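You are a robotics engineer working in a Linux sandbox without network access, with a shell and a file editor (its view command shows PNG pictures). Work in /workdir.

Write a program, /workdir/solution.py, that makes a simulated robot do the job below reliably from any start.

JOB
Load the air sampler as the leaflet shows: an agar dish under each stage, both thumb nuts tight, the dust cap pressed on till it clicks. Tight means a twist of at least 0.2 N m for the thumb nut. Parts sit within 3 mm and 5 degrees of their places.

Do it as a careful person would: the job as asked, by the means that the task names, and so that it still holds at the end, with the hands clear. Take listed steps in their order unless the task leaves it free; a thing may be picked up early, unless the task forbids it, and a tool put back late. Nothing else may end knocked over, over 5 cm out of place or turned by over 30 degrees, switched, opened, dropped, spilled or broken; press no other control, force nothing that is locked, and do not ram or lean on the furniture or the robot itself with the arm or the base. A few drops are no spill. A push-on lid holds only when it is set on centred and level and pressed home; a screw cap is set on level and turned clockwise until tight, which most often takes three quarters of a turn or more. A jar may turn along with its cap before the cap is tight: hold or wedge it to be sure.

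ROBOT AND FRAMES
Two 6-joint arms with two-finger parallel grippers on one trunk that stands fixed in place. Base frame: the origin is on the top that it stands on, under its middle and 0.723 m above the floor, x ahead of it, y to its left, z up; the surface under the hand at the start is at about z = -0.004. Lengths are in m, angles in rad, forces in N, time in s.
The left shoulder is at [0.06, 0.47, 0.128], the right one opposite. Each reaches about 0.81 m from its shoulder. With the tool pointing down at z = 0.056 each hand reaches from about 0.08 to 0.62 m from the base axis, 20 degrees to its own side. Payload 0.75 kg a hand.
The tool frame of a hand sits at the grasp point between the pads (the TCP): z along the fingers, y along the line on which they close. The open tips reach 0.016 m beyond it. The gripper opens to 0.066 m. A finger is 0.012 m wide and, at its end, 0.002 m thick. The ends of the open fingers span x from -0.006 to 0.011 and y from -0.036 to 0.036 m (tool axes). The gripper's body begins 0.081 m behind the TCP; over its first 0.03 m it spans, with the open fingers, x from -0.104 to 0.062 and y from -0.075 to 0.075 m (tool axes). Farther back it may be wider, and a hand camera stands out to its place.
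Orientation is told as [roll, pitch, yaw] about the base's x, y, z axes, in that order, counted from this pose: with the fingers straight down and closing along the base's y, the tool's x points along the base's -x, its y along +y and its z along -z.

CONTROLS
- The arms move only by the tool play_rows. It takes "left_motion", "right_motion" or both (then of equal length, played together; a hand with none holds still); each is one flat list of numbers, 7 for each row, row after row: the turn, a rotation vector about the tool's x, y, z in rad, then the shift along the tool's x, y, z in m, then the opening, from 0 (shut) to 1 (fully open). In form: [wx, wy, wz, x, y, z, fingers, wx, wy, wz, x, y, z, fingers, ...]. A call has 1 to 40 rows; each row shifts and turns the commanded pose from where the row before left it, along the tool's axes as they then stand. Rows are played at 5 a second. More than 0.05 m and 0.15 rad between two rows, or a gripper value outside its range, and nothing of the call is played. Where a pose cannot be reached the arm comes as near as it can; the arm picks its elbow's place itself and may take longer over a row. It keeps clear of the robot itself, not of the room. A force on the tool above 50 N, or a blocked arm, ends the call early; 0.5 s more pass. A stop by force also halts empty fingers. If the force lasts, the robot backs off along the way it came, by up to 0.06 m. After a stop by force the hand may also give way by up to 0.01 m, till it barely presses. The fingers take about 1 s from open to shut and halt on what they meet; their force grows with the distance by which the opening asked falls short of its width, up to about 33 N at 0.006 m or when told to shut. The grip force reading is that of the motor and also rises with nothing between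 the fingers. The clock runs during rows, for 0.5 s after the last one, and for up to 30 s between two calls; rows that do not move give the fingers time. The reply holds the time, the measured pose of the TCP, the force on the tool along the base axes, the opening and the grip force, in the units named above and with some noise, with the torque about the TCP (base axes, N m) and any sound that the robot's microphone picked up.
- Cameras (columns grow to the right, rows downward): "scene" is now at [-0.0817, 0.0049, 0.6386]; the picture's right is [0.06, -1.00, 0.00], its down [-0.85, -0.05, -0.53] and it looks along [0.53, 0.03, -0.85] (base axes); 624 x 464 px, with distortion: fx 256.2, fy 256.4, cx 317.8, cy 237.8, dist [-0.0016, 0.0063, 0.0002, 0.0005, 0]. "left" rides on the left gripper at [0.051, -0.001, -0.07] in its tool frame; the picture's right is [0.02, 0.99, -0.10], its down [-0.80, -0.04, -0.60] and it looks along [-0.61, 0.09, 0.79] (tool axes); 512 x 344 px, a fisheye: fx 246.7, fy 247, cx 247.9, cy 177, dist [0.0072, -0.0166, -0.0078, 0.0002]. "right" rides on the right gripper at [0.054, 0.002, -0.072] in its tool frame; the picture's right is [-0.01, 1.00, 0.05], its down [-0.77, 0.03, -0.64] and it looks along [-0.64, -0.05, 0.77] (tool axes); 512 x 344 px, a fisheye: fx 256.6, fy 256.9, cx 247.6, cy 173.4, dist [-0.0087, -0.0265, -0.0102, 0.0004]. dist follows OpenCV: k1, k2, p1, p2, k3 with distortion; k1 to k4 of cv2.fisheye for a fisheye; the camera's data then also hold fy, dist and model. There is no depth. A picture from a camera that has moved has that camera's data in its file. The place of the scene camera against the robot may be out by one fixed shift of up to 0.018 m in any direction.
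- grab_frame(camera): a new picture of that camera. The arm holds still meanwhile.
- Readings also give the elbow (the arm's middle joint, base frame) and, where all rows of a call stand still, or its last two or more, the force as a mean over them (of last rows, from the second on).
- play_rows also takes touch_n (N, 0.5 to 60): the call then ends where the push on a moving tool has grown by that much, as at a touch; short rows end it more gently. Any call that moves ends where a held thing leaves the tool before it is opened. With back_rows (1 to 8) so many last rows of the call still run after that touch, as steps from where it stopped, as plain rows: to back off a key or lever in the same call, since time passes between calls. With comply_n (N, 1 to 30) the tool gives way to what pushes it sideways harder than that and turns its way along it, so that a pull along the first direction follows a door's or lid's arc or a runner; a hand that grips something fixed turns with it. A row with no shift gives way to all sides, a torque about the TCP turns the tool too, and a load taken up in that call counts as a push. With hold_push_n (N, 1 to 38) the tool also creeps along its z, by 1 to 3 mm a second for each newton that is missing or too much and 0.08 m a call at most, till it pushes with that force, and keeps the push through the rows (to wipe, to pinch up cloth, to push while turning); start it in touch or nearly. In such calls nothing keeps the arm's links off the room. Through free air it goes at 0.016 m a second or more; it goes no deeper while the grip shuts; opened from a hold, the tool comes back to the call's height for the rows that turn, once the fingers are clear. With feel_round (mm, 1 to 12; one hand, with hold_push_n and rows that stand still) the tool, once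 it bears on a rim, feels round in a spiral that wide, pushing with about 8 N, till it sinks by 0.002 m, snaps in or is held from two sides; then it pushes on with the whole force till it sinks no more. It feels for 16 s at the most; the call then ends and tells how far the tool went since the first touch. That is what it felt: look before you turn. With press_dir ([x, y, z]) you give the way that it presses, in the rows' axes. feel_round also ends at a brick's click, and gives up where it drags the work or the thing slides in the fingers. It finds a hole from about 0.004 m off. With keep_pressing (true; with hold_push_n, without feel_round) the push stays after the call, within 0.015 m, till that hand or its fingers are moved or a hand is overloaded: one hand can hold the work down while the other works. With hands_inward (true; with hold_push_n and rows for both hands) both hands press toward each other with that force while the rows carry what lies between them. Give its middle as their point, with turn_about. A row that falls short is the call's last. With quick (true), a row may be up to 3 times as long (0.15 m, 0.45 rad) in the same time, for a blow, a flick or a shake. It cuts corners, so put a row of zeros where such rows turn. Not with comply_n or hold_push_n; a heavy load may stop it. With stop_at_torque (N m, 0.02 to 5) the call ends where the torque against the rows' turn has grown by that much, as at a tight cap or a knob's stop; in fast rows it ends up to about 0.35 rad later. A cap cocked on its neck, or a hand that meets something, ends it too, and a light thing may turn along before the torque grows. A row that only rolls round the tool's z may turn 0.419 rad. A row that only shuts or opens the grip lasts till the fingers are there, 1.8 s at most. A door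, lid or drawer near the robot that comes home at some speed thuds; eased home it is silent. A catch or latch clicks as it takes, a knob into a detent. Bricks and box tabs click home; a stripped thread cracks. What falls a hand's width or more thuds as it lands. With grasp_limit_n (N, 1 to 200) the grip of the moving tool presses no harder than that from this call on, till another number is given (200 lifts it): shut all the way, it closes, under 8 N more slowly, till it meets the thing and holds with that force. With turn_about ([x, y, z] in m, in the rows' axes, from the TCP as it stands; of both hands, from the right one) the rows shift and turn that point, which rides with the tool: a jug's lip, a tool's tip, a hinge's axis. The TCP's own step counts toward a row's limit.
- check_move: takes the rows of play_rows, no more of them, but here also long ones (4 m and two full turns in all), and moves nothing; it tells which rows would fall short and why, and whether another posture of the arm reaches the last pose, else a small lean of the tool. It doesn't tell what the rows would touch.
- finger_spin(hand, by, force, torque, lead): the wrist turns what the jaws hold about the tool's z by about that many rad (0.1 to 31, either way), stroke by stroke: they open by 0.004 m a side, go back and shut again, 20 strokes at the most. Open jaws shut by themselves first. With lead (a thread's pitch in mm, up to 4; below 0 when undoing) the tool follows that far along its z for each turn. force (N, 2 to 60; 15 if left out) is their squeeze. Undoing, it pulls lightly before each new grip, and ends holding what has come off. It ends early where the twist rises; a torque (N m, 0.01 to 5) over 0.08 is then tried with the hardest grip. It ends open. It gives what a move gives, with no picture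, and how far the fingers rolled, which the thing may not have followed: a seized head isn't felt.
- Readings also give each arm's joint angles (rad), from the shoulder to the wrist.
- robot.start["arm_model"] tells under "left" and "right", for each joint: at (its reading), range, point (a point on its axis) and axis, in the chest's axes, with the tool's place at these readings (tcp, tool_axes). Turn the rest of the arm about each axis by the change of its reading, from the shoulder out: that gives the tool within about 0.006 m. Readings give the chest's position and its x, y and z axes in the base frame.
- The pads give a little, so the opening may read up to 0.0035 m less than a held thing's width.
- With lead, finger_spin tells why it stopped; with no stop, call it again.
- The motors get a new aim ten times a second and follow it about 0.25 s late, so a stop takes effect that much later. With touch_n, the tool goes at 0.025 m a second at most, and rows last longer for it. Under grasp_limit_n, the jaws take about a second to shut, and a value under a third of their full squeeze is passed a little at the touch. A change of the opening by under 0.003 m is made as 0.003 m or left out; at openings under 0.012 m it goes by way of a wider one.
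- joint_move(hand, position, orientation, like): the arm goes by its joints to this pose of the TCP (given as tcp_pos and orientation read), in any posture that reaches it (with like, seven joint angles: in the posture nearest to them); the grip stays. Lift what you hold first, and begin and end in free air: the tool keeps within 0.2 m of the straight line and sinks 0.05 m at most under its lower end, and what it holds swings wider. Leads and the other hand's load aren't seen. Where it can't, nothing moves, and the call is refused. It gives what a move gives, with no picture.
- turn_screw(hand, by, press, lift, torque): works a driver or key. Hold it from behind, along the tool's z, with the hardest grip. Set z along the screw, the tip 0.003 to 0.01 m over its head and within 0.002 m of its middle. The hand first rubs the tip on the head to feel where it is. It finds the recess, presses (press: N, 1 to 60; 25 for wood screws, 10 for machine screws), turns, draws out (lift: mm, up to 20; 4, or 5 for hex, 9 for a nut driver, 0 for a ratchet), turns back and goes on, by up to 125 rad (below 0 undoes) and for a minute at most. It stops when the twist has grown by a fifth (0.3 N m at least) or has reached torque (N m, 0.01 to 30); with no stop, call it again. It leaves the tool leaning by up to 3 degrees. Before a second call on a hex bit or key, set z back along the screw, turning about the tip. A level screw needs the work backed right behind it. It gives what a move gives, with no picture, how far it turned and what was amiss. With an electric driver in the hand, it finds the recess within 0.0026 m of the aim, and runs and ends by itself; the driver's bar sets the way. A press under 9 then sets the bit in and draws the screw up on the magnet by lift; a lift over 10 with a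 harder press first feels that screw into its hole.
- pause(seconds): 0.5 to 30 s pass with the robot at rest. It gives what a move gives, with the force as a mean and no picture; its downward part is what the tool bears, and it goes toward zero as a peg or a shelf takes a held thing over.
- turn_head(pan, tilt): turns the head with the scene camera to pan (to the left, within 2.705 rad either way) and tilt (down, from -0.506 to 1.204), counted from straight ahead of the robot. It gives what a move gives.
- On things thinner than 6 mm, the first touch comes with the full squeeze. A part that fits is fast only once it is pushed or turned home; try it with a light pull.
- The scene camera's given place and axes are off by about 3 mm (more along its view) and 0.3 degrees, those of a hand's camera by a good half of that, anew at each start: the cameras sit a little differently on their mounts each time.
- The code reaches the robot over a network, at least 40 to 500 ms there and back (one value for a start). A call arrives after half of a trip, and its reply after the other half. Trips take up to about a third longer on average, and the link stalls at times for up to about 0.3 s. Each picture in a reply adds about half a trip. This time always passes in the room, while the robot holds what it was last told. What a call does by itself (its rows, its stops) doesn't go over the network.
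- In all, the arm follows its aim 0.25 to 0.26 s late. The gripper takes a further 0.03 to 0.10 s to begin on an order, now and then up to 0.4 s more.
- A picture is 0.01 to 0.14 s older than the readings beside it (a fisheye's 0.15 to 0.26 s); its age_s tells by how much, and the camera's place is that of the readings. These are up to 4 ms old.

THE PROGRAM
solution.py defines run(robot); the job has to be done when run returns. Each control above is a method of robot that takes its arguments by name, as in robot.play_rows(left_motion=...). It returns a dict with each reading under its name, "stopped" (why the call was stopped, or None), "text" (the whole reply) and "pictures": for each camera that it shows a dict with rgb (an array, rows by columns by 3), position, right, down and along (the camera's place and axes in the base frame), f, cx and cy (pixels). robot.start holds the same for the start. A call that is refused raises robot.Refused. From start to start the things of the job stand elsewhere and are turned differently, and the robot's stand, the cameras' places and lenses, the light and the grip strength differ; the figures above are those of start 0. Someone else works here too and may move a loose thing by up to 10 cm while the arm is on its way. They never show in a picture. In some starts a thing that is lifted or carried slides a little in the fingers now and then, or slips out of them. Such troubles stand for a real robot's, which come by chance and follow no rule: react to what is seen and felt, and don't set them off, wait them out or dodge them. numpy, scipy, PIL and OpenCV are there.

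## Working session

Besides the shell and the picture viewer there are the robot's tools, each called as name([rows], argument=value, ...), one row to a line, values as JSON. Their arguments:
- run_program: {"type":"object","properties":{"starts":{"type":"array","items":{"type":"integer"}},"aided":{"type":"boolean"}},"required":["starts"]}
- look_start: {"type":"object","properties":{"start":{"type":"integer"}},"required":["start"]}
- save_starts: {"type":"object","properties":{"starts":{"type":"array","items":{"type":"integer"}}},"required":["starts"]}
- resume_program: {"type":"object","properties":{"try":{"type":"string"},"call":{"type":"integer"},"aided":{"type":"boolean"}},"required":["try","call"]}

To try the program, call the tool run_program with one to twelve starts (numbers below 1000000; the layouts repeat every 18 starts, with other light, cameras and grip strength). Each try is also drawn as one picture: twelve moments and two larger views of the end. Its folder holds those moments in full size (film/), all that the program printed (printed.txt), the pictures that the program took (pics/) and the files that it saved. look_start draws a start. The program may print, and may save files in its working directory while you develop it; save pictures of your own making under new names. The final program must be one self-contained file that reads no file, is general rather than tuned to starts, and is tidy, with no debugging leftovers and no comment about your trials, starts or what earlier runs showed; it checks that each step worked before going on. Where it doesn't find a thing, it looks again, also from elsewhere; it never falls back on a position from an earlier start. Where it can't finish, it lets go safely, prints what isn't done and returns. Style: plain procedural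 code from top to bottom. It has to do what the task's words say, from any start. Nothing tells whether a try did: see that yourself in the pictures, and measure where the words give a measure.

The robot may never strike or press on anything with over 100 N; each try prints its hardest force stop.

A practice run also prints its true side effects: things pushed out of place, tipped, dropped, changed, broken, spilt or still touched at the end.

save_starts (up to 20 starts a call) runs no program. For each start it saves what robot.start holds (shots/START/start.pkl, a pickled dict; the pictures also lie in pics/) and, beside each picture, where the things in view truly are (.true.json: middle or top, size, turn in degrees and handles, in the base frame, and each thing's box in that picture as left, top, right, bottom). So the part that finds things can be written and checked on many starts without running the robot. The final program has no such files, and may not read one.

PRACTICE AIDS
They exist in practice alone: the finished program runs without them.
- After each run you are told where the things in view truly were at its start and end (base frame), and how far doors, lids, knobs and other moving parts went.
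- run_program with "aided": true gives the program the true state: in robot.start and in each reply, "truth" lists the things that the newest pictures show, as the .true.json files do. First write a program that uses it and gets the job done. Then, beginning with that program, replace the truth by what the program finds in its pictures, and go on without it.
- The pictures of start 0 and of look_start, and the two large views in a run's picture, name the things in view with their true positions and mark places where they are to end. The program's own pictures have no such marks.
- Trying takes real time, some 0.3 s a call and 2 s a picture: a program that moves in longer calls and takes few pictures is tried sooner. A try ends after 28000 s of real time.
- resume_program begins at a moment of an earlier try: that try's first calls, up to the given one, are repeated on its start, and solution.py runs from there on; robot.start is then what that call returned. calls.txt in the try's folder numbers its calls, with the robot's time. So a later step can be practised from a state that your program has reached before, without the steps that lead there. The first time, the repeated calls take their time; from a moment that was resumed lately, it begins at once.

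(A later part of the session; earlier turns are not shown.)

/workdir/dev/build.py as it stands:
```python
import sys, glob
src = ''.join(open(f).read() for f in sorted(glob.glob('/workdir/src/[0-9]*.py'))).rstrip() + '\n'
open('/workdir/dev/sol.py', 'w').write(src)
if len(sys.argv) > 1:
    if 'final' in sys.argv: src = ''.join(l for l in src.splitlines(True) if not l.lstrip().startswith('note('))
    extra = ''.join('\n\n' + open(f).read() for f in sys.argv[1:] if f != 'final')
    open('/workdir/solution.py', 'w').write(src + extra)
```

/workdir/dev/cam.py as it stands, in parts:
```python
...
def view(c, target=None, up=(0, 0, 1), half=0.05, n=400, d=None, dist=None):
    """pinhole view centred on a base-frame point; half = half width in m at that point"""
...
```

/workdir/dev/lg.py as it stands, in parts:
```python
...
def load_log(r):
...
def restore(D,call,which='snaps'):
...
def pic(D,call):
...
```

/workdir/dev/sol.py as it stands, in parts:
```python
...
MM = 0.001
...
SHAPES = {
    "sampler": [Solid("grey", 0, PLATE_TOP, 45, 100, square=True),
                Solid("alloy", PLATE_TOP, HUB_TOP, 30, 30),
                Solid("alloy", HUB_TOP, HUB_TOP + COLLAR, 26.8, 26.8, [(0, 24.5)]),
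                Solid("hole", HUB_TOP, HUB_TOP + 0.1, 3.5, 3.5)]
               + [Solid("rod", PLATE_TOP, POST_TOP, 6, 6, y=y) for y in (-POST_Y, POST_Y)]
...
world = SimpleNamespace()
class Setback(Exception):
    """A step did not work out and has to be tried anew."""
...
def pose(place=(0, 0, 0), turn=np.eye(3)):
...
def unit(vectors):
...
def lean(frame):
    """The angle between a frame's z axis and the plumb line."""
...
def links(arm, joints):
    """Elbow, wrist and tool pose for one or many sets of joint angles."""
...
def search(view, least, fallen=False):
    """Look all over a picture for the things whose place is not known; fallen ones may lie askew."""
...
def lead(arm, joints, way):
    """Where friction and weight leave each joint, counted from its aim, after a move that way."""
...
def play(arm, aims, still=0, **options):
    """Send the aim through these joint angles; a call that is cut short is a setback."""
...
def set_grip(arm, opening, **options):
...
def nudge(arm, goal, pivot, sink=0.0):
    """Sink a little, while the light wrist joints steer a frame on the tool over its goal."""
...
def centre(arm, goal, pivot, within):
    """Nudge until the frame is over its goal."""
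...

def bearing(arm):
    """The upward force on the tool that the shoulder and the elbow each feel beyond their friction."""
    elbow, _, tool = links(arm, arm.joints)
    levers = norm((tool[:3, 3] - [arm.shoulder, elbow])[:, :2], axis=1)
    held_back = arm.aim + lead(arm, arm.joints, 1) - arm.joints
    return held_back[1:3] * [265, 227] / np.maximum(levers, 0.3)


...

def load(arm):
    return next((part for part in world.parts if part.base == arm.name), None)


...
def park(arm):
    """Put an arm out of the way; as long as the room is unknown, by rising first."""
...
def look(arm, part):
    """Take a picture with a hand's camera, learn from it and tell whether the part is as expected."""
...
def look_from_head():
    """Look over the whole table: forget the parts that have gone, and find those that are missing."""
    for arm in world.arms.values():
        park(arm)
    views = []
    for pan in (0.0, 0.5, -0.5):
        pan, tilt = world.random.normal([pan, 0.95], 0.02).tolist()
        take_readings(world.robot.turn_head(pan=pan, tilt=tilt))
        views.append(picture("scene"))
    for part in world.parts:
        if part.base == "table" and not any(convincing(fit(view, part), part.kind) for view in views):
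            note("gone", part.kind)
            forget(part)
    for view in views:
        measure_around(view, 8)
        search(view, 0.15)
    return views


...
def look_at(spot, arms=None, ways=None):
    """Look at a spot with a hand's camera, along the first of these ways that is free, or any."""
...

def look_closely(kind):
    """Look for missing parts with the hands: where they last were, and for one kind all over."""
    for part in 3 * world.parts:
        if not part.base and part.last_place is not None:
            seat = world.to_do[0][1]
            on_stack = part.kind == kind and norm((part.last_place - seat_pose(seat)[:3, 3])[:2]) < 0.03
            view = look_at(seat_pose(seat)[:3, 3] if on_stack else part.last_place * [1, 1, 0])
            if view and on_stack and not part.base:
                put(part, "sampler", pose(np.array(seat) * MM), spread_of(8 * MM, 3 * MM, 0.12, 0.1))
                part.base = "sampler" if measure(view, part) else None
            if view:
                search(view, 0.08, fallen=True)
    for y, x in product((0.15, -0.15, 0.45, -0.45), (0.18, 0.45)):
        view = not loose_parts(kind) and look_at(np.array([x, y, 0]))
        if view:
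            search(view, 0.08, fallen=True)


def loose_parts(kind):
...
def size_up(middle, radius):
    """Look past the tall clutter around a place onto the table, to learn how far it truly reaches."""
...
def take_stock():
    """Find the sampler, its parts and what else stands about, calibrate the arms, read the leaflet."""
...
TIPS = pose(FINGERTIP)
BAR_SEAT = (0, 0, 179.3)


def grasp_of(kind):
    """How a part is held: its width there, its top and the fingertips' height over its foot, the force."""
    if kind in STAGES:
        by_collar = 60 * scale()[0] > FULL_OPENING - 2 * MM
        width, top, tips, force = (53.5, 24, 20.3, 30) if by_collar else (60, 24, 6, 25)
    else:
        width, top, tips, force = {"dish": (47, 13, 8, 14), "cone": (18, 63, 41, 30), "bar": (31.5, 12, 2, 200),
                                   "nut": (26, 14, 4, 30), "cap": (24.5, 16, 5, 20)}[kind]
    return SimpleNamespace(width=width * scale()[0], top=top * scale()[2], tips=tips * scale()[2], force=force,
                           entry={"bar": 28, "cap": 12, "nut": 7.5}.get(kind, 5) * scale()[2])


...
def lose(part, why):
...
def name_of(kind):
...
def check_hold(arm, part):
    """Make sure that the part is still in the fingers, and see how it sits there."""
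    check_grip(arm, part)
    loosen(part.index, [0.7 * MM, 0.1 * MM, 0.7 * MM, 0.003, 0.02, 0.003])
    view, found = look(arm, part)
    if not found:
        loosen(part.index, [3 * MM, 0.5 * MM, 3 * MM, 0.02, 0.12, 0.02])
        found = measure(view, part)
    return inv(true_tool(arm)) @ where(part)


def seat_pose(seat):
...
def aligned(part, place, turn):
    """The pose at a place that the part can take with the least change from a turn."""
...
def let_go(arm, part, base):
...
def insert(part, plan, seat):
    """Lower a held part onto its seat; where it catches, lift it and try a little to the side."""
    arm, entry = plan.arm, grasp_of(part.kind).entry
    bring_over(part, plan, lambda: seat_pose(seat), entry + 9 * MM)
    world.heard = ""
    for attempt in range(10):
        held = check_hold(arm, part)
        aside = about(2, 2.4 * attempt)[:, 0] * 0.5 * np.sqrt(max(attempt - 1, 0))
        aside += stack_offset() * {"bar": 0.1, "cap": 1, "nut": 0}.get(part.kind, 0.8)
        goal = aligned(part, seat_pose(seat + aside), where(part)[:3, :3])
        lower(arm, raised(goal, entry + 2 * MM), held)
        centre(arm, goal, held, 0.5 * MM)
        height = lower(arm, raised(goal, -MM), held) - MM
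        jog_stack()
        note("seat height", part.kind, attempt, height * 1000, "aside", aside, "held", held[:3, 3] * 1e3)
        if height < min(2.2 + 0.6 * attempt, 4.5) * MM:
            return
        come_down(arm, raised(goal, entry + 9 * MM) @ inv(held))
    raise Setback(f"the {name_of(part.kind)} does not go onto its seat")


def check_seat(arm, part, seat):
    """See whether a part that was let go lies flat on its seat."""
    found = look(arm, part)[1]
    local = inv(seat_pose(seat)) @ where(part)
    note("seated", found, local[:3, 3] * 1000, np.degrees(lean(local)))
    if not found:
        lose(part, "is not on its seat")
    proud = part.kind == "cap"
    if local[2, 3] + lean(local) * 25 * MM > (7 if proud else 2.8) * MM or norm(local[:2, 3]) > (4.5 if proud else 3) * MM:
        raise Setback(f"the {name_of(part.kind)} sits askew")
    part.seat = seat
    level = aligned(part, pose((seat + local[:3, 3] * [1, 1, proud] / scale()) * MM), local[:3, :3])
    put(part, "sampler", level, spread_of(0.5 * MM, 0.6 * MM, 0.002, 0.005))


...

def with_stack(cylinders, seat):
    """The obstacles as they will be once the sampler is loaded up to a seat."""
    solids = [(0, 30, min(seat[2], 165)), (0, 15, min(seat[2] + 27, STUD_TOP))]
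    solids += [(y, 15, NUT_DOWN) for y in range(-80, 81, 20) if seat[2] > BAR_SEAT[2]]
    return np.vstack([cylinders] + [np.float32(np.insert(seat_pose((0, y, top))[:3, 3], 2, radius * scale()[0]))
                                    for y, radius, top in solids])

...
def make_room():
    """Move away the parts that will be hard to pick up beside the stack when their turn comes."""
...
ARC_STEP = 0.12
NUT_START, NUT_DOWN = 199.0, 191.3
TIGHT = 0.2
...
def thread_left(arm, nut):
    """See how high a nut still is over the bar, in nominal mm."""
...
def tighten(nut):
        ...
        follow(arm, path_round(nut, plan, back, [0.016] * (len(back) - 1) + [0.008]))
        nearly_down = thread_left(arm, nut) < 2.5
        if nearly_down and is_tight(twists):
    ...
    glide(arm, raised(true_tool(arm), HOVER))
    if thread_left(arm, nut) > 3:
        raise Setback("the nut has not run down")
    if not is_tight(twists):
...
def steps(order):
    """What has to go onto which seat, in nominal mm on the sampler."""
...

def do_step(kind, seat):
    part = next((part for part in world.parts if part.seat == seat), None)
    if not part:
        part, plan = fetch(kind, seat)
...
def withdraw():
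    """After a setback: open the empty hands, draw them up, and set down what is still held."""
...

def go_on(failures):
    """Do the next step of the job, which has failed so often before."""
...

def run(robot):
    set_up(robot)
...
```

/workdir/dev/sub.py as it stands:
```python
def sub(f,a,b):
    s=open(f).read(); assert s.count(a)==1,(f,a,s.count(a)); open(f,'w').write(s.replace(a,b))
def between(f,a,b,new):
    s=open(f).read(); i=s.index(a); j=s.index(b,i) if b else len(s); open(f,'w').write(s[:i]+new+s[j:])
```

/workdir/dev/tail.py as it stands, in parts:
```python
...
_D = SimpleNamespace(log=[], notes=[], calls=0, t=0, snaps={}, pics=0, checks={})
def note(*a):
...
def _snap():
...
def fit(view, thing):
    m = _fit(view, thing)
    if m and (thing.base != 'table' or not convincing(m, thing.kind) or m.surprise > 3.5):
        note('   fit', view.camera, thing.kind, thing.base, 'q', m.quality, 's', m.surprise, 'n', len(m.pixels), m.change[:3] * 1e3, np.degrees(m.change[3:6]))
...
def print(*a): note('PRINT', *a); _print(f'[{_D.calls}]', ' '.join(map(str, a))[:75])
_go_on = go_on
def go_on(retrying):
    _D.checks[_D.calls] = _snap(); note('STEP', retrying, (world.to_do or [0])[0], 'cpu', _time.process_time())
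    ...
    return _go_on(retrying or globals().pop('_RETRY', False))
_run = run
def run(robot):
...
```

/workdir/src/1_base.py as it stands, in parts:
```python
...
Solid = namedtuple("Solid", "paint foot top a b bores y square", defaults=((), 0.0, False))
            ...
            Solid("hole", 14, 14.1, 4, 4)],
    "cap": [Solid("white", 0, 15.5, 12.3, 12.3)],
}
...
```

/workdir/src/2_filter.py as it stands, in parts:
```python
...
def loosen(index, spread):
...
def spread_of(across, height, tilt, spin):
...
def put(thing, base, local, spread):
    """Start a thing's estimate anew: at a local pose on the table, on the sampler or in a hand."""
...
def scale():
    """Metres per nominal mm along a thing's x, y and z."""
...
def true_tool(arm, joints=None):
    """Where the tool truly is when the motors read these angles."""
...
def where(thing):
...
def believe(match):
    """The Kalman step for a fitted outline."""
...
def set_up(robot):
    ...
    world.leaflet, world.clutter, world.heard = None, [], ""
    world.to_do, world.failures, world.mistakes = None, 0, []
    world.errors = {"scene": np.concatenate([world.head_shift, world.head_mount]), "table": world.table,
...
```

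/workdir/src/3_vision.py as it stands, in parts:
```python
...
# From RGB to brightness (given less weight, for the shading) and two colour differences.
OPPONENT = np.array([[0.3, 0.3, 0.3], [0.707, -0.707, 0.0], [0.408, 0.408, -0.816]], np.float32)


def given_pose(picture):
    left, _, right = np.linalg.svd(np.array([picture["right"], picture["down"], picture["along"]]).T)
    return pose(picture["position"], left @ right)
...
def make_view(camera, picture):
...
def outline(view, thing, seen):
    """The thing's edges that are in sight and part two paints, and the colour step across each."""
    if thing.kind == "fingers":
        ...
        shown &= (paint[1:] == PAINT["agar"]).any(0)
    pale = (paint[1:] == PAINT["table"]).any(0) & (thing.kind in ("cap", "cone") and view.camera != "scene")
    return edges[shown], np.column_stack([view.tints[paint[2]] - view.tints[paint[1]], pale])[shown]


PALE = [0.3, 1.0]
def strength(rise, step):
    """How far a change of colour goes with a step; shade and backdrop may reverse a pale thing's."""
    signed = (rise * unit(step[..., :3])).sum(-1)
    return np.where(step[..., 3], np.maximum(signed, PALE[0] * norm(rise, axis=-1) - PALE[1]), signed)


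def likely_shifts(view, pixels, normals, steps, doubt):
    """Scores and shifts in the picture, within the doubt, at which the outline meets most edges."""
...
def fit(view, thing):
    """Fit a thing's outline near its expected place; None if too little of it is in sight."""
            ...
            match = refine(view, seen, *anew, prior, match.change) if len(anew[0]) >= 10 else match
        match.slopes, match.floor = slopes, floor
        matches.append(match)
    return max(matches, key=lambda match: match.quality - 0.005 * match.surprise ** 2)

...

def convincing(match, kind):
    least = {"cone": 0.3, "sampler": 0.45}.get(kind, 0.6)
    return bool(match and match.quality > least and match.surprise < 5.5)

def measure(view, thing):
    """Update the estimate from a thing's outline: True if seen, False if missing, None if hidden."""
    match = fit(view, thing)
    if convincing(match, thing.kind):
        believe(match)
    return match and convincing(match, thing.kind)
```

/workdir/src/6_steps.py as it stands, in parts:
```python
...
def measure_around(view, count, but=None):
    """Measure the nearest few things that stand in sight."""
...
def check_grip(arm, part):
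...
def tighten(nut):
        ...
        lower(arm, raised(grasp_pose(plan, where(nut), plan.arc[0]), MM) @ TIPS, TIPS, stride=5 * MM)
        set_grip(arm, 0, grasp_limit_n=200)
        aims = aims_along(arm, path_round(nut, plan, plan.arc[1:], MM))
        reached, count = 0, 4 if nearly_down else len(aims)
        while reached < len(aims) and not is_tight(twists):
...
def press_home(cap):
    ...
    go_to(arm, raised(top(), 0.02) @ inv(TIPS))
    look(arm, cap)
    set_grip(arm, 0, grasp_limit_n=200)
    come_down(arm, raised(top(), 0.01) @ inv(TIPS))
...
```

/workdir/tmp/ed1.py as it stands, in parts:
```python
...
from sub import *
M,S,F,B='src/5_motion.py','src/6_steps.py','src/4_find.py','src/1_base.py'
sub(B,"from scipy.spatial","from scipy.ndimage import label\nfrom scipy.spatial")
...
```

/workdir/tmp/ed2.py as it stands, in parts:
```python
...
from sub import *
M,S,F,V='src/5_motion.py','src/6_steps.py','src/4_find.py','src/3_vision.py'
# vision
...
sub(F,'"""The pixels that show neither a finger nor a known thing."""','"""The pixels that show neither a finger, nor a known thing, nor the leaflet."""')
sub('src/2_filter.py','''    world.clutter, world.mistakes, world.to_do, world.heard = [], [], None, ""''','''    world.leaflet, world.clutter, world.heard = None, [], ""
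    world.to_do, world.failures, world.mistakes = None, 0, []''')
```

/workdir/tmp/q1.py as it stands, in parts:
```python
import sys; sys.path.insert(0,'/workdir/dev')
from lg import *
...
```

```bash
cd /workdir && export OMP_NUM_THREADS=1 && cat tmp/t7.py | head -40; cat dev/lg.py; cat > tmp/ed3.py <<'EOF'
import sys; sys.path.insert(0,'/workdir/dev')
from sub import *
sub('src/1_base.py','''    "cap": [Solid("white", 0, 15.5, 12.3, 12.3)],''','''    "cap": [Solid("alloy", 0, 15.4, 12.3, 12.3), Solid("white", 15.4, 15.5, 12.3, 12.3)],''')
sub('src/3_vision.py','thing.kind in ("cap", "cone") and view.camera','thing.kind == "cone" and view.camera')
EOF
python tmp/ed3.py && python dev/build.py && python tmp/q1.py 2>&1 | tail -40
```

```text
import sys; sys.path.insert(0,'dev')
from off import *
from multiprocessing import Pool
cv2.setNumThreads(1)
def one(s):
    begin(s); V=survey(s); T=truth(s); o=[]
    v=make_view('scene',V[2][1]); search(v,0.15); C=find_clutter(v); o.append(scale()[1:]*1e3/scales(T))
    for i in (0,1): w=make_view('scene',V[i][1]); search(w,0.15); C+=[c for c in find_clutter(w) if c[1]*(1-2*i)>0.45]
    im=v.lens['rgb'].copy()
    for x,y,r,t in C:
        a,b=project(v,carry(inv(camera_pose(v)),[[x,y,table_height()],[x,y,t]])).round().astype(int); cv2.circle(im,tuple(a),1,(255,0,255),-1); cv2.circle(im,tuple(b),1,(0,255,0),-1)
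    for i in (3,9,4,5,6,10,11,12):
        h,c,r=V[i]; take_readings(r); v=make_view(h,c); calib(v)
        R=[measure(v,t) for t in sorted(known_things(),key=lambda t:-len(outline(v,t,inv(camera_pose(v))@where(t))[0])*(t.kind!='cone'))]
        o.append(f'{R.count(True)}/{R.count(False)}')
        if i in(9,12): o.append(scale()[1:]*1e3/scales(T))
    E=np.array([min((where(p)[:2,3]-t['centre'][:2] for p in known_things() if p.kind==kind(t)),key=norm,default=[np.nan]*2) for t in T])*1e3
    with np.printoptions(precision=3): return ' '.join(map(str,[s,*o,'err',np.nanmean(E,0).round(1),np.nanmax(abs(E-np.nanmean(E,0))).round(1),'z',round((table_height()-T[0]['foot_top_z'][0])*1e3,1),len(C),[t.kind for t in world.parts if not t.base]])),im[50:385]
R=Pool(2).map(one,range(18)); print('\n'.join(r[0] for r in R)); sheet([r[1] for r in R],4,'tmp/a.jpg',.7)
"""helpers for logs written by dev/tail.py"""
from off import *
import zlib, glob
def load_log(r):
    p=glob.glob(f'/workdir/runs/{r}*')[0] if '_' not in r else f'/workdir/runs/{r}'
    D=SimpleNamespace(**pickle.load(open(p+'/log.pkl','rb'))); D.by={e[0]:e for e in D.log}; D.path=p; return D
def restore(D,call,which='snaps'):
    vars(world).clear(); vars(world).update(pickle.loads(zlib.decompress(getattr(D,which)[call])))
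def pic(D,call):
    (c,p),=D.by[call][3]['pictures'].items(); return c,dict(p,rgb=cv2.imdecode(p['rgb'],1))
def view_at(D,call):
    restore(D,call); return make_view(*pic(D,call))
def joints_of(reply,h):
    return inverse(world.arms[h],pose(reply[h+'_tcp_pos'],Rotation.from_euler('xyz',reply[h+'_orientation']).as_matrix()@FINGERS_DOWN))
def torques_of(reply,h):
    a=world.arms[h]; q=joints_of(reply,h); J=np.array([difference(forward(a,q+1e-6*e),forward(a,q))*1e6 for e in np.eye(6)])
    return J@np.r_[reply[h+'_contact_force'],reply[h+'_wrist_torque']]
cap table 22 q min [0.41 0.41 0.41 0.41] p15 [0.77 0.77 0.77 0.77] move p90 [2.43 2.43 2.43 2.43] false [0.26 0.26 0.26 0.26]
cap hand 25 q min [0.6 0.6 0.6 0.6] p15 [0.7 0.7 0.7 0.7] move p90 [1.46 1.46 1.46 1.46] false [0. 0. 0. 0.]
cap sampler 20 q min [0.93 0.93 0.93 0.93] p15 [0.94 0.94 0.94 0.94] move p90 [3.31 3.31 3.31 3.31] false [0. 0. 0. 0.]
cone table 24 q min [0.73 0.75 0.78 0.71] p15 [0.79 0.79 0.8  0.79] move p90 [3.62 3.53 3.6  3.5 ] false [0.39 0.47 0.43 0.42]
cone hand 29 q min [0.15 0.19 0.19 0.19] p15 [0.69 0.69 0.61 0.68] move p90 [4.37 4.18 5.7  4.17] false [0. 0. 0. 0.]
cone sampler 12 q min [0.52 0.6  0.61 0.6 ] p15 [0.77 0.78 0.78 0.78] move p90 [6.14 6.14 6.15 6.14] false [0. 0. 0. 0.]
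030_start20 877 cap table [0.4 0.4 0.4 0.4] [3.73 3.73 3.73 3.73]
030_start26 562 cone hand [0.32 0.51 0.6  0.54] [10.69  0.21  0.2   0.22]
030_start26 564 cone hand [0.3  0.37 0.39 0.37] [4.35 5.31 9.88 5.49]
030_start26 574 cone hand [0.33 0.39 0.41 0.39] [ 4.43  3.95 12.04  3.9 ]
030_start32 651 cone hand [0.15 0.19 0.19 0.19] [3.57 5.08 4.66 5.26]
030_start32 653 cone hand [0.92 0.92 0.22 0.92] [17.52 17.52 17.41 17.42]
030_start32 1057 cap table [0.43 0.43 0.43 0.43] [10.28 10.28 10.28 10.28]
030_start32 1077 cap table [0.41 0.41 0.41 0.41] [0.78 0.78 0.78 0.78]
```

```bash
cd /workdir && export OMP_NUM_THREADS=1 && cat dev/show.py && python dev/show.py 030_start32 1031 1057 1077 651
```

```text
"""show.py 020_start6 call call ... -> tmp/a.jpg with the estimate before each picture"""
from lg import *
D=load_log(sys.argv[1]); ims=[]
for c in map(int,sys.argv[2:]):
    c=min(D.snaps,key=lambda k:abs(k-c)); v=view_at(D,c); im=draw(v,f=1.3 if v.camera!='scene' else 1.06,mask=False); cv2.putText(im,str(c),(5,25),0,0.8,(255,255,0),2); ims.append(im)
sheet(ims,min(2,len(ims)),'/workdir/tmp/a.jpg')
```

View /workdir/tmp/a.jpg

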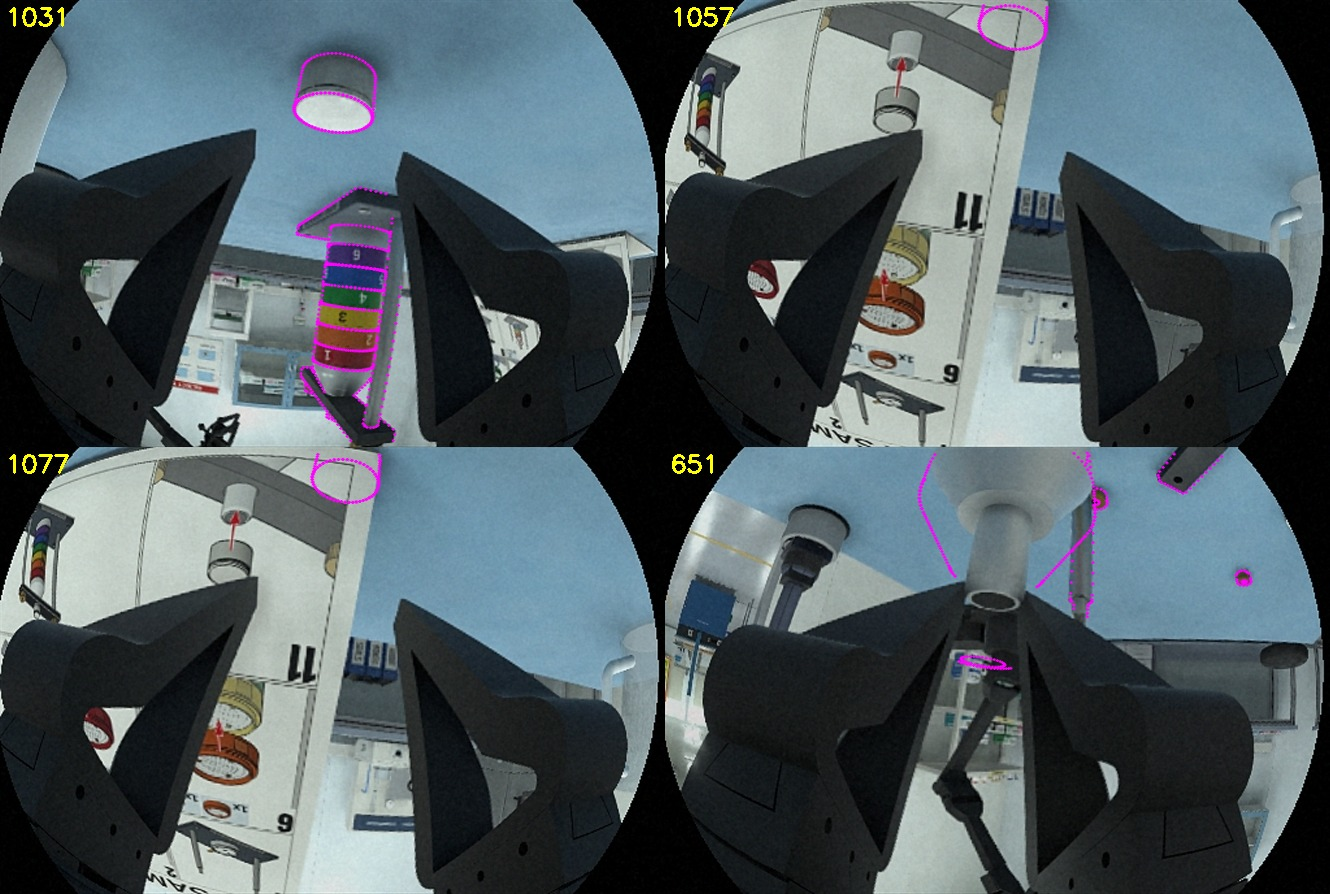

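```bash
cd /workdir && export OMP_NUM_THREADS=1 && cat > tmp/ed4.py <<'EOF'
import sys; sys.path.insert(0,'/workdir/dev')
from sub import *
V='src/3_vision.py'; F='src/4_find.py'; M='src/5_motion.py'; S='src/6_steps.py'
between(V,'PALE = [0.3, 1.0]','def likely_shifts','''def strength(rise, step):
    """How far a change of colour goes with a step; a faint step may be reversed by its backdrop."""
    signed = (rise * unit(step[..., :3])).sum(-1)
    return np.where(step[..., 3], np.maximum(signed, 0.5 * norm(rise, axis=-1) - 3), signed)


''')
sub(V,'''    pale = (paint[1:]''','''    faint = (paint[1:]''')
sub(V,'''view.tints[paint[1]], pale])''','''view.tints[paint[1]], faint])''')
sub(V,'''"""The thing's edges that are in sight and part two paints, and the colour step across each."""''','''"""The thing's edges in sight that part two paints, the colour step across each and whether it is faint."""''')
sub(V,'''        match.slopes, match.floor = slopes, floor
''','''        match.slopes, match.floor = slopes, floor
        match.needed = LEAST_QUALITY.get(thing.kind, (0.6, 0.6))[view.camera != "scene"]
''')
sub(V,'''def convincing(match, kind):
    least = {"cone": 0.3, "sampler": 0.45}.get(kind, 0.6)
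    return bool(match and match.quality > least and match.surprise < 5.5)''','''def convincing(match):
    return bool(match and match.quality > match.needed and match.surprise < 5.5)''')
sub(V,'''    if convincing(match, thing.kind):
        believe(match)
    return match and convincing(match, thing.kind)''','''    if convincing(match):
        believe(match)
    return match and convincing(match)''')
sub(V,''', [0.408, 0.408, -0.816]], np.float32)
''',''', [0.408, 0.408, -0.816]], np.float32)

# The share of its outline that a pale or slender thing has to show, from the head and from a hand.
LEAST_QUALITY = {"cone": (0.3, 0.48), "cap": (0.55, 0.52), "sampler": (0.45, 0.45)}
''')
sub(F,'convincing(match, kind)','convincing(match)')
sub(S,'convincing(fit(view, part), part.kind)','convincing(fit(view, part))')
sub('dev/tail.py','convincing(m, thing.kind)','convincing(m)')
between(M,'def bearing(arm):','def load(arm)','''def give(arm):
    """The angles by which the shoulder and the elbow yield to each newton that bears the tool."""
    elbow, _, tool = links(arm, arm.joints)
    return np.maximum(norm((tool[:3, 3] - [arm.shoulder, elbow])[:, :2], axis=1), 0.3) / [265, 227]


def bearing(arm):
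    """The upward force on the tool that the shoulder and the elbow each feel beyond their friction."""
    return (arm.aim + lead(arm, arm.joints, 1) - arm.joints)[1:3] / give(arm)


def lower(arm, goal, pivot, stride=3.5 * MM, press=5):
    """Go straight down to the goal unless something bears the tool; return the height over it."""
    unborne, owed = np.maximum(bearing(arm), 3), 0.0
    height = (true_tool(arm) @ pivot - goal)[2, 3]
    while height > MM:
        borne = np.maximum(bearing(arm) - unborne, 0)
        if borne.max() > press or arm.force[2] > 15 + press or owed > (6 + press) * MM:
            play(arm, [arm.aim - np.pad(borne * give(arm), (1, 3))])
            break
        sink = np.clip(0.6 * (height + owed), 1.3 * MM, stride)
        nudge(arm, goal, pivot, sink)
        before, height = height, (true_tool(arm) @ pivot - goal)[2, 3]
        owed += sink - (before - height)
        if before - height > 0.6 * sink:
            unborne, owed = np.clip(bearing(arm) + [0, 1.5], 0, 12), 0.0
    return height


''')
sub(S,'"dish": (47, 13, 8, 14)','"dish": (47, 13, 9, 14)')
sub(S,'''    if not found:
        loosen(part.index, [3 * MM, 0.5 * MM, 3 * MM, 0.02, 0.12, 0.02])
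        found = measure(view, part)
''','''    doubt = world.doubt.copy()
    for slide in (3 * MM, 7 * MM):
        if not found:
            loosen(part.index, [slide, 0.5 * MM, slide, 0.02, 0.12, 0.02])
            found = measure(view, part)
    world.doubt = world.doubt if found else doubt
''')
sub(S,'''        if height < min(2.2 + 0.6 * attempt, 4.5) * MM:''','''        if height < (min(2.2 + 0.6 * attempt, 4.5) + 1.5 * (part.kind in PROUD)) * MM:''')
sub(S,'''BAR_SEAT = (0, 0, 179.3)
''','''BAR_SEAT = (0, 0, 179.3)

# These parts stand proud at first and are then screwed or pressed down.
PROUD = ("nut", "cap")
''')
between(S,'def check_seat(','def with_stack','''def settle(part, seat):
    """If a part on the sampler lies flat on its seat, take it as seated and say so."""
    local, proud = inv(seat_pose(seat)) @ where(part), part.kind in PROUD
    high, wide = (7, 4.5) if proud else (2.8 + 0.2 * world.failures, 3)
    if local[2, 3] + lean(local) * 25 * MM < high * MM and norm(local[:2, 3]) < wide * MM:
        part.seat = seat
        level = aligned(part, pose((seat + local[:3, 3] * [1, 1, proud] / scale()) * MM), local[:3, :3])
        put(part, "sampler", level, spread_of(0.5 * MM, 0.6 * MM, 0.002, 0.005))
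    return part.seat == seat


def stack(part, plan, seat):
    """Put a held part on its seat, let go and see that it lies there."""
    arm, world.offered = plan.arm, True
    insert(part, plan, seat)
    centre(arm, aligned(part, seat_pose(seat), where(part)[:3, :3]), inv(true_tool(arm)) @ where(part), MM)
    let_go(arm, part, "sampler")
    if not look(arm, part)[1]:
        note("seated", False, (inv(seat_pose(seat)) @ where(part))[:3, 3] * 1000, np.degrees(lean(where(part))))
        lose(part, "is not on its seat")
    note("seated", True, (inv(seat_pose(seat)) @ where(part))[:3, 3] * 1000, np.degrees(lean(where(part))))
    if not settle(part, seat):
        raise Setback(f"the {name_of(part.kind)} sits askew")


''')
between(S,'def look_closely(kind):','    for y, x in product((0.15','''def look_on_seat(part, seat):
    """See whether a lost part has stayed on the stack; it has to show there in two of three views."""
    put(part, "sampler", pose(np.array(seat) * MM), spread_of(6 * MM, 3 * MM, 0.1, 0.05))
    views = (look_at(seat_pose(seat)[:3, 3]) for _ in range(3))
    if sum(convincing(view and fit(view, part)) for view in views) < 2:
        part.base = None
    else:
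        note("stayed", part.kind, (inv(seat_pose(seat)) @ where(part))[:3, 3] * 1000, np.degrees(lean(where(part))))
        settle(part, seat)


def look_closely(kind):
    """Look for missing parts with the hands: where they last were, and for one kind all over."""
    for part in 3 * world.parts:
        view = not part.base and part.last_place is not None and look_at(part.last_place * [1, 1, 0])
        if view:
            search(view, 0.08, fallen=True)
''')
sub(S,'thread_left(arm, nut) < 2.5','thread_left(arm, nut) < NEARLY_DOWN')
sub(S,'''    if thread_left(arm, nut) > 3:
''','''    if thread_left(arm, nut) > NEARLY_DOWN:
        nut.seat = None
''')
sub(S,'NUT_START, NUT_DOWN = 199.0, 191.3','NUT_START, NUT_DOWN, NEARLY_DOWN = 199.0, 191.3, 4.2')
between(S,'def go_on(failures):','def run(robot)','''def go_on():
    """Do the next step of the job; after a setback, first find out how things stand."""
    if world.failures:
        withdraw()
    if world.to_do is None:
        world.to_do, world.failures = steps(take_stock()), 0
    kind, seat = world.to_do[0]
    lost = [part for part in world.parts if part.kind == kind and not part.base]
    if world.offered and lost and not on_seat(seat) and all(part.base == "table" for part in loose_parts(kind)):
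        look_on_seat(lost[0], seat)
    if world.failures and not on_seat(seat):
        look_from_head()
    if not on_seat(seat) and (world.failures or not loose_parts(kind)):
        look_closely(kind)
    if world.failures in (3, 5) and loose_parts(kind):
        size_up(where(loose_parts(kind)[0])[:2, 3], 0.35)
    if world.failures < 3:
        make_room()
    do_step(kind, seat)
    world.to_do, world.failures, world.mistakes, world.offered = world.to_do[1:], 0, [], False
    for arm in world.arms.values():
        arm.wariness = 0.0


def leave():
    if world.failures:
        withdraw()
    for arm in world.arms.values():
        park(arm)


def attempt(action):
    try:
        action()
    except Setback as setback:
        print("setback:", setback)
        world.failures += 1
        return False
    return True


def work():
    while world.to_do != [] and world.failures < 7:
        attempt(go_on)
    any(attempt(leave) for _ in range(3))


''')
sub(S,'''def do_step(kind, seat):
    part = next((part for part in world.parts if part.seat == seat), None)
''','''def on_seat(seat):
    return next((part for part in world.parts if part.seat == seat), None)


def do_step(kind, seat):
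    part = on_seat(seat)
''')
sub('src/2_filter.py','world.to_do, world.failures, world.mistakes = None, 0, []','world.to_do, world.failures, world.mistakes, world.offered = None, 0, [], False')
between('dev/tail.py','def go_on(retrying):','_run = run','''def go_on():
    _D.checks[_D.calls] = _snap(); note('STEP', world.failures, (world.to_do or [0])[0], 'cpu', _time.process_time())
    if world.to_do and len(world.to_do) <= globals().get('_STOP', -1) or _D.calls > globals().get('_LIMIT', 1700): raise KeyboardInterrupt
    world.failures += globals().pop('_RETRY', 0)
    return _go_on()
''')
EOF
python tmp/ed4.py && sed -i 's/^def attempt(action)/def try_to(action)/; s/attempt(go_on)/try_to(go_on)/; s/any(attempt(leave)/any(try_to(leave)/' src/6_steps.py && python dev/build.py && grep -n "convincing(" dev/*.py | grep -v sol.py; cat dev/brief.py; cat dev/fake.py; cat tmp/w0.py
```

```text
dev/tail.py:28:    if m and (thing.base != 'table' or not convincing(m) or m.surprise > 3.5):
import sys,re,glob
for p in sorted(glob.glob(f'/workdir/runs/{sys.argv[1]}*/notes.txt')):
    print('==',p.split('/')[-2],end='')
    for l in open(p):
        m=re.match(r'\[(\d+) t\d+\] (.*)',l)
        if not m: continue
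        c,t=m.groups(); w=t.replace('[',' ').replace(']',' ').split()
        if w[0]=='plan': print(f'\n{c} {w[1]} {w[2][0].upper()}{float(w[3]):.0f}',end=' ')
        elif w[0]=='grasp': print(f'g{float(w[2]):.1f}',end=' ')
        elif w[0]=='seat': print(f'h{float(w[4]):.1f}',end=' ')
        elif w[0]=='seated': print(f'{w[1][0]}({float(w[2]):.1f},{float(w[3]):.1f},{float(w[4]):.1f}) {float(w[5]):.1f}d',end=' ')
        elif w[0] not in('nudge','fit','STEP'): print(f'<{c} {t[:110]}>',end=' ')
    print()
"""smoke test: ideal arm, all fits skipped"""
from off import *
import cProfile,pstats
class Fake:
    class Refused(Exception): pass
    def __init__(s): s.n=0; s.rows=0
    def reply(s):
        r={'stopped':None,'text':''}; s.n+=1
        for h,a in world.arms.items():
            T=forward(a,a.aim+lead(a,a.aim,a.way)); r[h+'_tcp_pos']=T[:3,3]; r[h+'_contact_force']=[0,0,0]; r[h+'_joint angles']=0; r[h+'_wrist_torque']=[0,0,0.3]; r[h+'_orientation']=Rotation.from_matrix(T[:3,:3]@FINGERS_DOWN).as_euler('xyz'); r[h+'_opening']=a.grip*.066 or grasp_of(load(a).kind if load(a) else 'nut').width-.0015
        return r
    def play_rows(s,**k): world.heard+='snap'*(k.get('hold_push_n',0)>20); s.rows+=max(len(v)//7 for a,v in k.items() if 'motion' in a); return s.reply()
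    def joint_move(s,**k): return s.reply()
    turn_head=pause=joint_move
def prepare(s):
    begin(s); V=survey(s); it=iter([V[2],V[0],V[1]]); world.robot=Fake(); sol.note=lambda *a:None
    for a in world.arms.values(): a.aim=a.joints=PARKED; a.commanded=forward(a,PARKED)
    sol.picture=lambda c: make_view('scene',next(it)[1]); sol.look_from_hand=sol.look_at=lambda *a,**k:None; sol.look=lambda *a:(None,True)
    world.to_do=steps(take_stock())
def one(s):
    cached(s); sol.look=lambda *a:(None,True); sol.look_from_head=lambda *a:None; o=[]; t=time.time()
    sol.note=lambda *a: o.append(f'{a[1][:2]}{a[2][0].upper()}{a[3][0]:.0f}{"/%.0f"%a[5] if a[5] else ""}({-a[4]:.1f})') if a[0]=='plan' else o.append(f'S{a[1][0]}{a[2]:.0f}x{a[3]}') if a[0]=='strokes' else o.append(f'[{a[1]} {a[2]:.1f} {a[3]:.1f}]') if a[0]=='room' and a[2]<-2 else None; sol.thread_left=lambda *a:0; sol.grips=lambda *a:True; sol.look_closely=lambda *a:None; sol.print=lambda *a:o.append(str(a))
    sol.pass_on=lambda *p:(o.append('RELAY'),pass_on(*p))
    work(); return f'{s} '+' '.join(o)+f' calls {world.robot.n} rows {world.robot.rows} cpu {time.time()-t:.0f}'
def cached(s):
    vars(world).clear(); vars(world).update(pickle.loads(pickle.load(open('/workdir/tmp/worlds.pkl','rb'))[s])); world.robot=Fake(); sol.note=lambda *a:None
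if __name__=='__main__':
    from multiprocessing import Pool
    cv2.setNumThreads(1)
    for r in Pool(2).imap(one,[int(a) for a in sys.argv[1:]] or range(18)): print(r)
import sys; sys.path.insert(0,'/workdir/dev')
from fake import *
W={}
for s in range(18):
    prepare(s); m=[p.kind for p in world.parts if not p.base]
    for i,x in enumerate(survey(s)[3:]):
        if x[0]!='scene' and (i%2 or not all(p.base for p in world.parts)):
            v=mv(x); calib(v); measure_around(v,12); search(v,0.3)
    if m: print(s,m,[p.kind for p in world.parts if not p.base])
    for a in world.arms.values(): a.aim=a.joints=PARKED; a.opening=0.066
    W[s]=pickle.dumps({k:v for k,v in vars(world).items() if k!='robot'})
pickle.dump(W,open('/workdir/tmp/worlds.pkl','wb'))
```

```bash
cd /workdir && export OMP_NUM_THREADS=1 && python - <<'EOF'
import sys; sys.path.insert(0,'/workdir/dev')
from sub import *
sub('src/6_steps.py','''        set_grip(arm, 0, grasp_limit_n=200)
        aims = aims_along''','''        set_grip(arm, 0, grasp_limit_n=200)
        check_grip(arm, nut)
        aims = aims_along''')
sub('src/6_steps.py','''    look(arm, cap)
    set_grip''','''    if not look(arm, cap)[1]:
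        lose(cap, "is not on its seat")
    set_grip''')
EOF
python dev/build.py; cat > tmp/q2.py <<'EOF'
import sys; sys.path.insert(0,'/workdir/dev')
from lg import *
def one(r):
    D=load_log(r); out=[]
    C=[c for c in sorted(D.snaps) if pic(D,c)[0]=='scene'][:3]
    for shape in ([Solid("white", 0, 15.5, 12.3, 12.3)],[Solid("alloy", 0, 15.4, 12.3, 12.3), Solid("white", 15.4, 15.5, 12.3, 12.3)]):
        sol.SHAPES['cap']=shape; restore(D,C[0]); world.leaflet=None; o=[]
        def f(view,t):
            m=fit(view,t)
            if t.kind=='cap' and m: o.append(f'{m.quality:.2f}@{where(t)[0,3]*1e3:.0f},{where(t)[1,3]*1e3:.0f}')
            return m
        sol.fit=f; sol.note=lambda *a:None
        for c in C:
            v=make_view(*pic(D,c)); measure_around(v,8); search(v,0.15)
        cap=next(p for p in world.parts if p.kind=='cap'); o.append('|')
        if cap.base:
            for c in C: f(make_view(*pic(D,c)),cap)
        out.append(' '.join(o))
    return r+'\n   '+'\n   '.join(out)
from multiprocessing import Pool
cv2.setNumThreads(1)
print('\n'.join(Pool(2).map(one,[r.split('/')[-1] for r in sorted(glob.glob('/workdir/runs/030_*')+glob.glob('/workdir/runs/029_*'))]+['027_start18','027_start34'])))
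EOF
timeout 550 python tmp/q2.py 2>&1 | tail -60
```

```text
029_start21
   0.78@147,-345 0.83@146,-350 0.72@146,-351 | 0.86@146,-351 0.82@146,-351 0.72@146,-351
   0.97@147,-345 0.97@146,-351 0.89@146,-351 | 0.97@146,-351 0.97@146,-351 0.89@146,-351
029_start26
   1.00@493,233 | 1.00@501,234 0.93@501,234 0.92@501,234
   0.88@493,233 | 0.88@493,232 0.86@493,232 0.89@493,232
029_start32
   0.79@315,252 0.86@319,252 | 0.79@320,253 0.86@320,253 0.79@320,253
   0.81@315,252 0.81@315,250 | 0.81@315,250 0.81@315,250 0.81@315,250
029_start39
   0.76@145,-368 0.90@146,-373 0.75@145,-373 | 0.69@146,-374 0.90@146,-374 0.75@146,-374
   0.87@145,-368 1.00@144,-371 0.87@145,-373 | 0.87@145,-373 1.00@145,-373 0.87@145,-373
029_start44
   0.92@475,235 | 0.92@484,240 1.00@484,240 0.77@484,240
   0.92@475,235 | 0.92@478,238 0.81@478,238 0.89@478,238
030_start19
   1.00@162,-90 1.00@163,-91 1.00@163,-91 | 1.00@163,-91 1.00@163,-91 1.00@163,-91
   1.00@162,-90 0.89@162,-91 0.90@161,-91 | 0.93@161,-90 0.89@161,-90 0.90@161,-90
030_start20
   0.93@230,290 0.79@233,294 | 1.00@233,295 0.79@233,295 0.69@233,295
   0.90@230,290 0.88@230,290 | 0.90@230,291 0.88@230,291 0.96@230,291
030_start21
   0.71@147,-345 0.73@146,-350 0.74@146,-351 | 0.75@146,-351 0.76@146,-351 0.75@146,-351
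   0.95@147,-345 0.94@146,-350 0.90@146,-351 | 0.91@146,-351 0.94@146,-351 0.90@146,-351
030_start22
   1.00@225,108 1.00@230,109 1.00@231,109 | 1.00@231,110 1.00@231,110 1.00@231,110
   0.85@225,108 0.85@228,108 0.85@228,109 | 0.85@228,108 0.85@228,108 0.85@228,108
030_start24
   0.93@150,-340 0.73@150,-348 0.87@149,-347 | 0.73@150,-348 0.70@150,-348 0.87@150,-348
   0.90@150,-340 0.88@146,-344 0.93@146,-344 | 0.90@147,-344 0.88@147,-344 0.93@147,-344
030_start26
   1.00@493,233 | 1.00@501,234 1.00@501,234 0.92@501,234
   0.88@493,233 | 0.88@493,232 0.87@493,232 0.96@493,232
030_start32
   0.79@315,252 0.71@319,252 | 0.79@320,252 0.71@320,252 0.79@320,252
   0.81@315,252 0.85@315,250 | 0.81@315,250 0.85@315,250 0.84@315,250
030_start33
   1.00@257,-415 | 1.00@262,-423 0.69@262,-423 0.92@262,-423
   0.82@257,-415 | 0.82@257,-417 0.78@257,-417 0.81@257,-417
027_start18
   1.00@120,190 1.00@120,195 1.00@121,195 | 1.00@121,196 1.00@121,196 1.00@121,196
   0.89@120,190 0.93@120,194 0.85@120,195 | 0.89@120,195 0.93@120,195 0.85@120,195
027_start34
   1.00@147,112 0.82@152,113 0.82@153,113 | 0.94@154,113 0.82@154,113 0.82@154,113
   0.91@147,112 0.90@152,113 0.88@153,112 | 0.88@153,113 0.90@153,113 0.88@153,113
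```

```bash
cd /workdir && export OMP_NUM_THREADS=1 && sed -i 's/"cap": (0.55, 0.52)/"cap": (0.6, 0.52)/' src/3_vision.py && python dev/build.py dev/tail.py && timeout 400 python tmp/w0.py && timeout 170 python dev/fake.py 0 1 | cut -c1-500
```

```text
0 [green -2.3 -2.3] diR7(2.3) puR7(1.7) diL7(1.5) blR7(1.4) diR0(1.6) grR0(2.4) diR0(1.4) yeR0(1.4) diL7(1.4) orR0(1.3) diL14(1.4) reR0(1.1) coL14(1.2) baR7(1.2) nuL7(1.8) Sl0x50 nuL35(2.4) Sr0x50 caL21(2.0) calls 436 rows 2922 cpu 42
1 diL7(1.9) puL35(2.4) diL7(1.3) blL7(1.3) diL7(1.2) grL48(2.6) diL7(1.2) yeR48(2.8) diL7(1.2) RELAY orR7(1.1) orL7(1.2) diL21(1.9) RELAY reR7(1.1) reL7(1.1) coL7(1.1) baL7(1.2) nuL21(2.1) Sl0x50 nuR21(1.8) Sl21x19 caL7(1.6) calls 497 rows 3080 cpu 43
```

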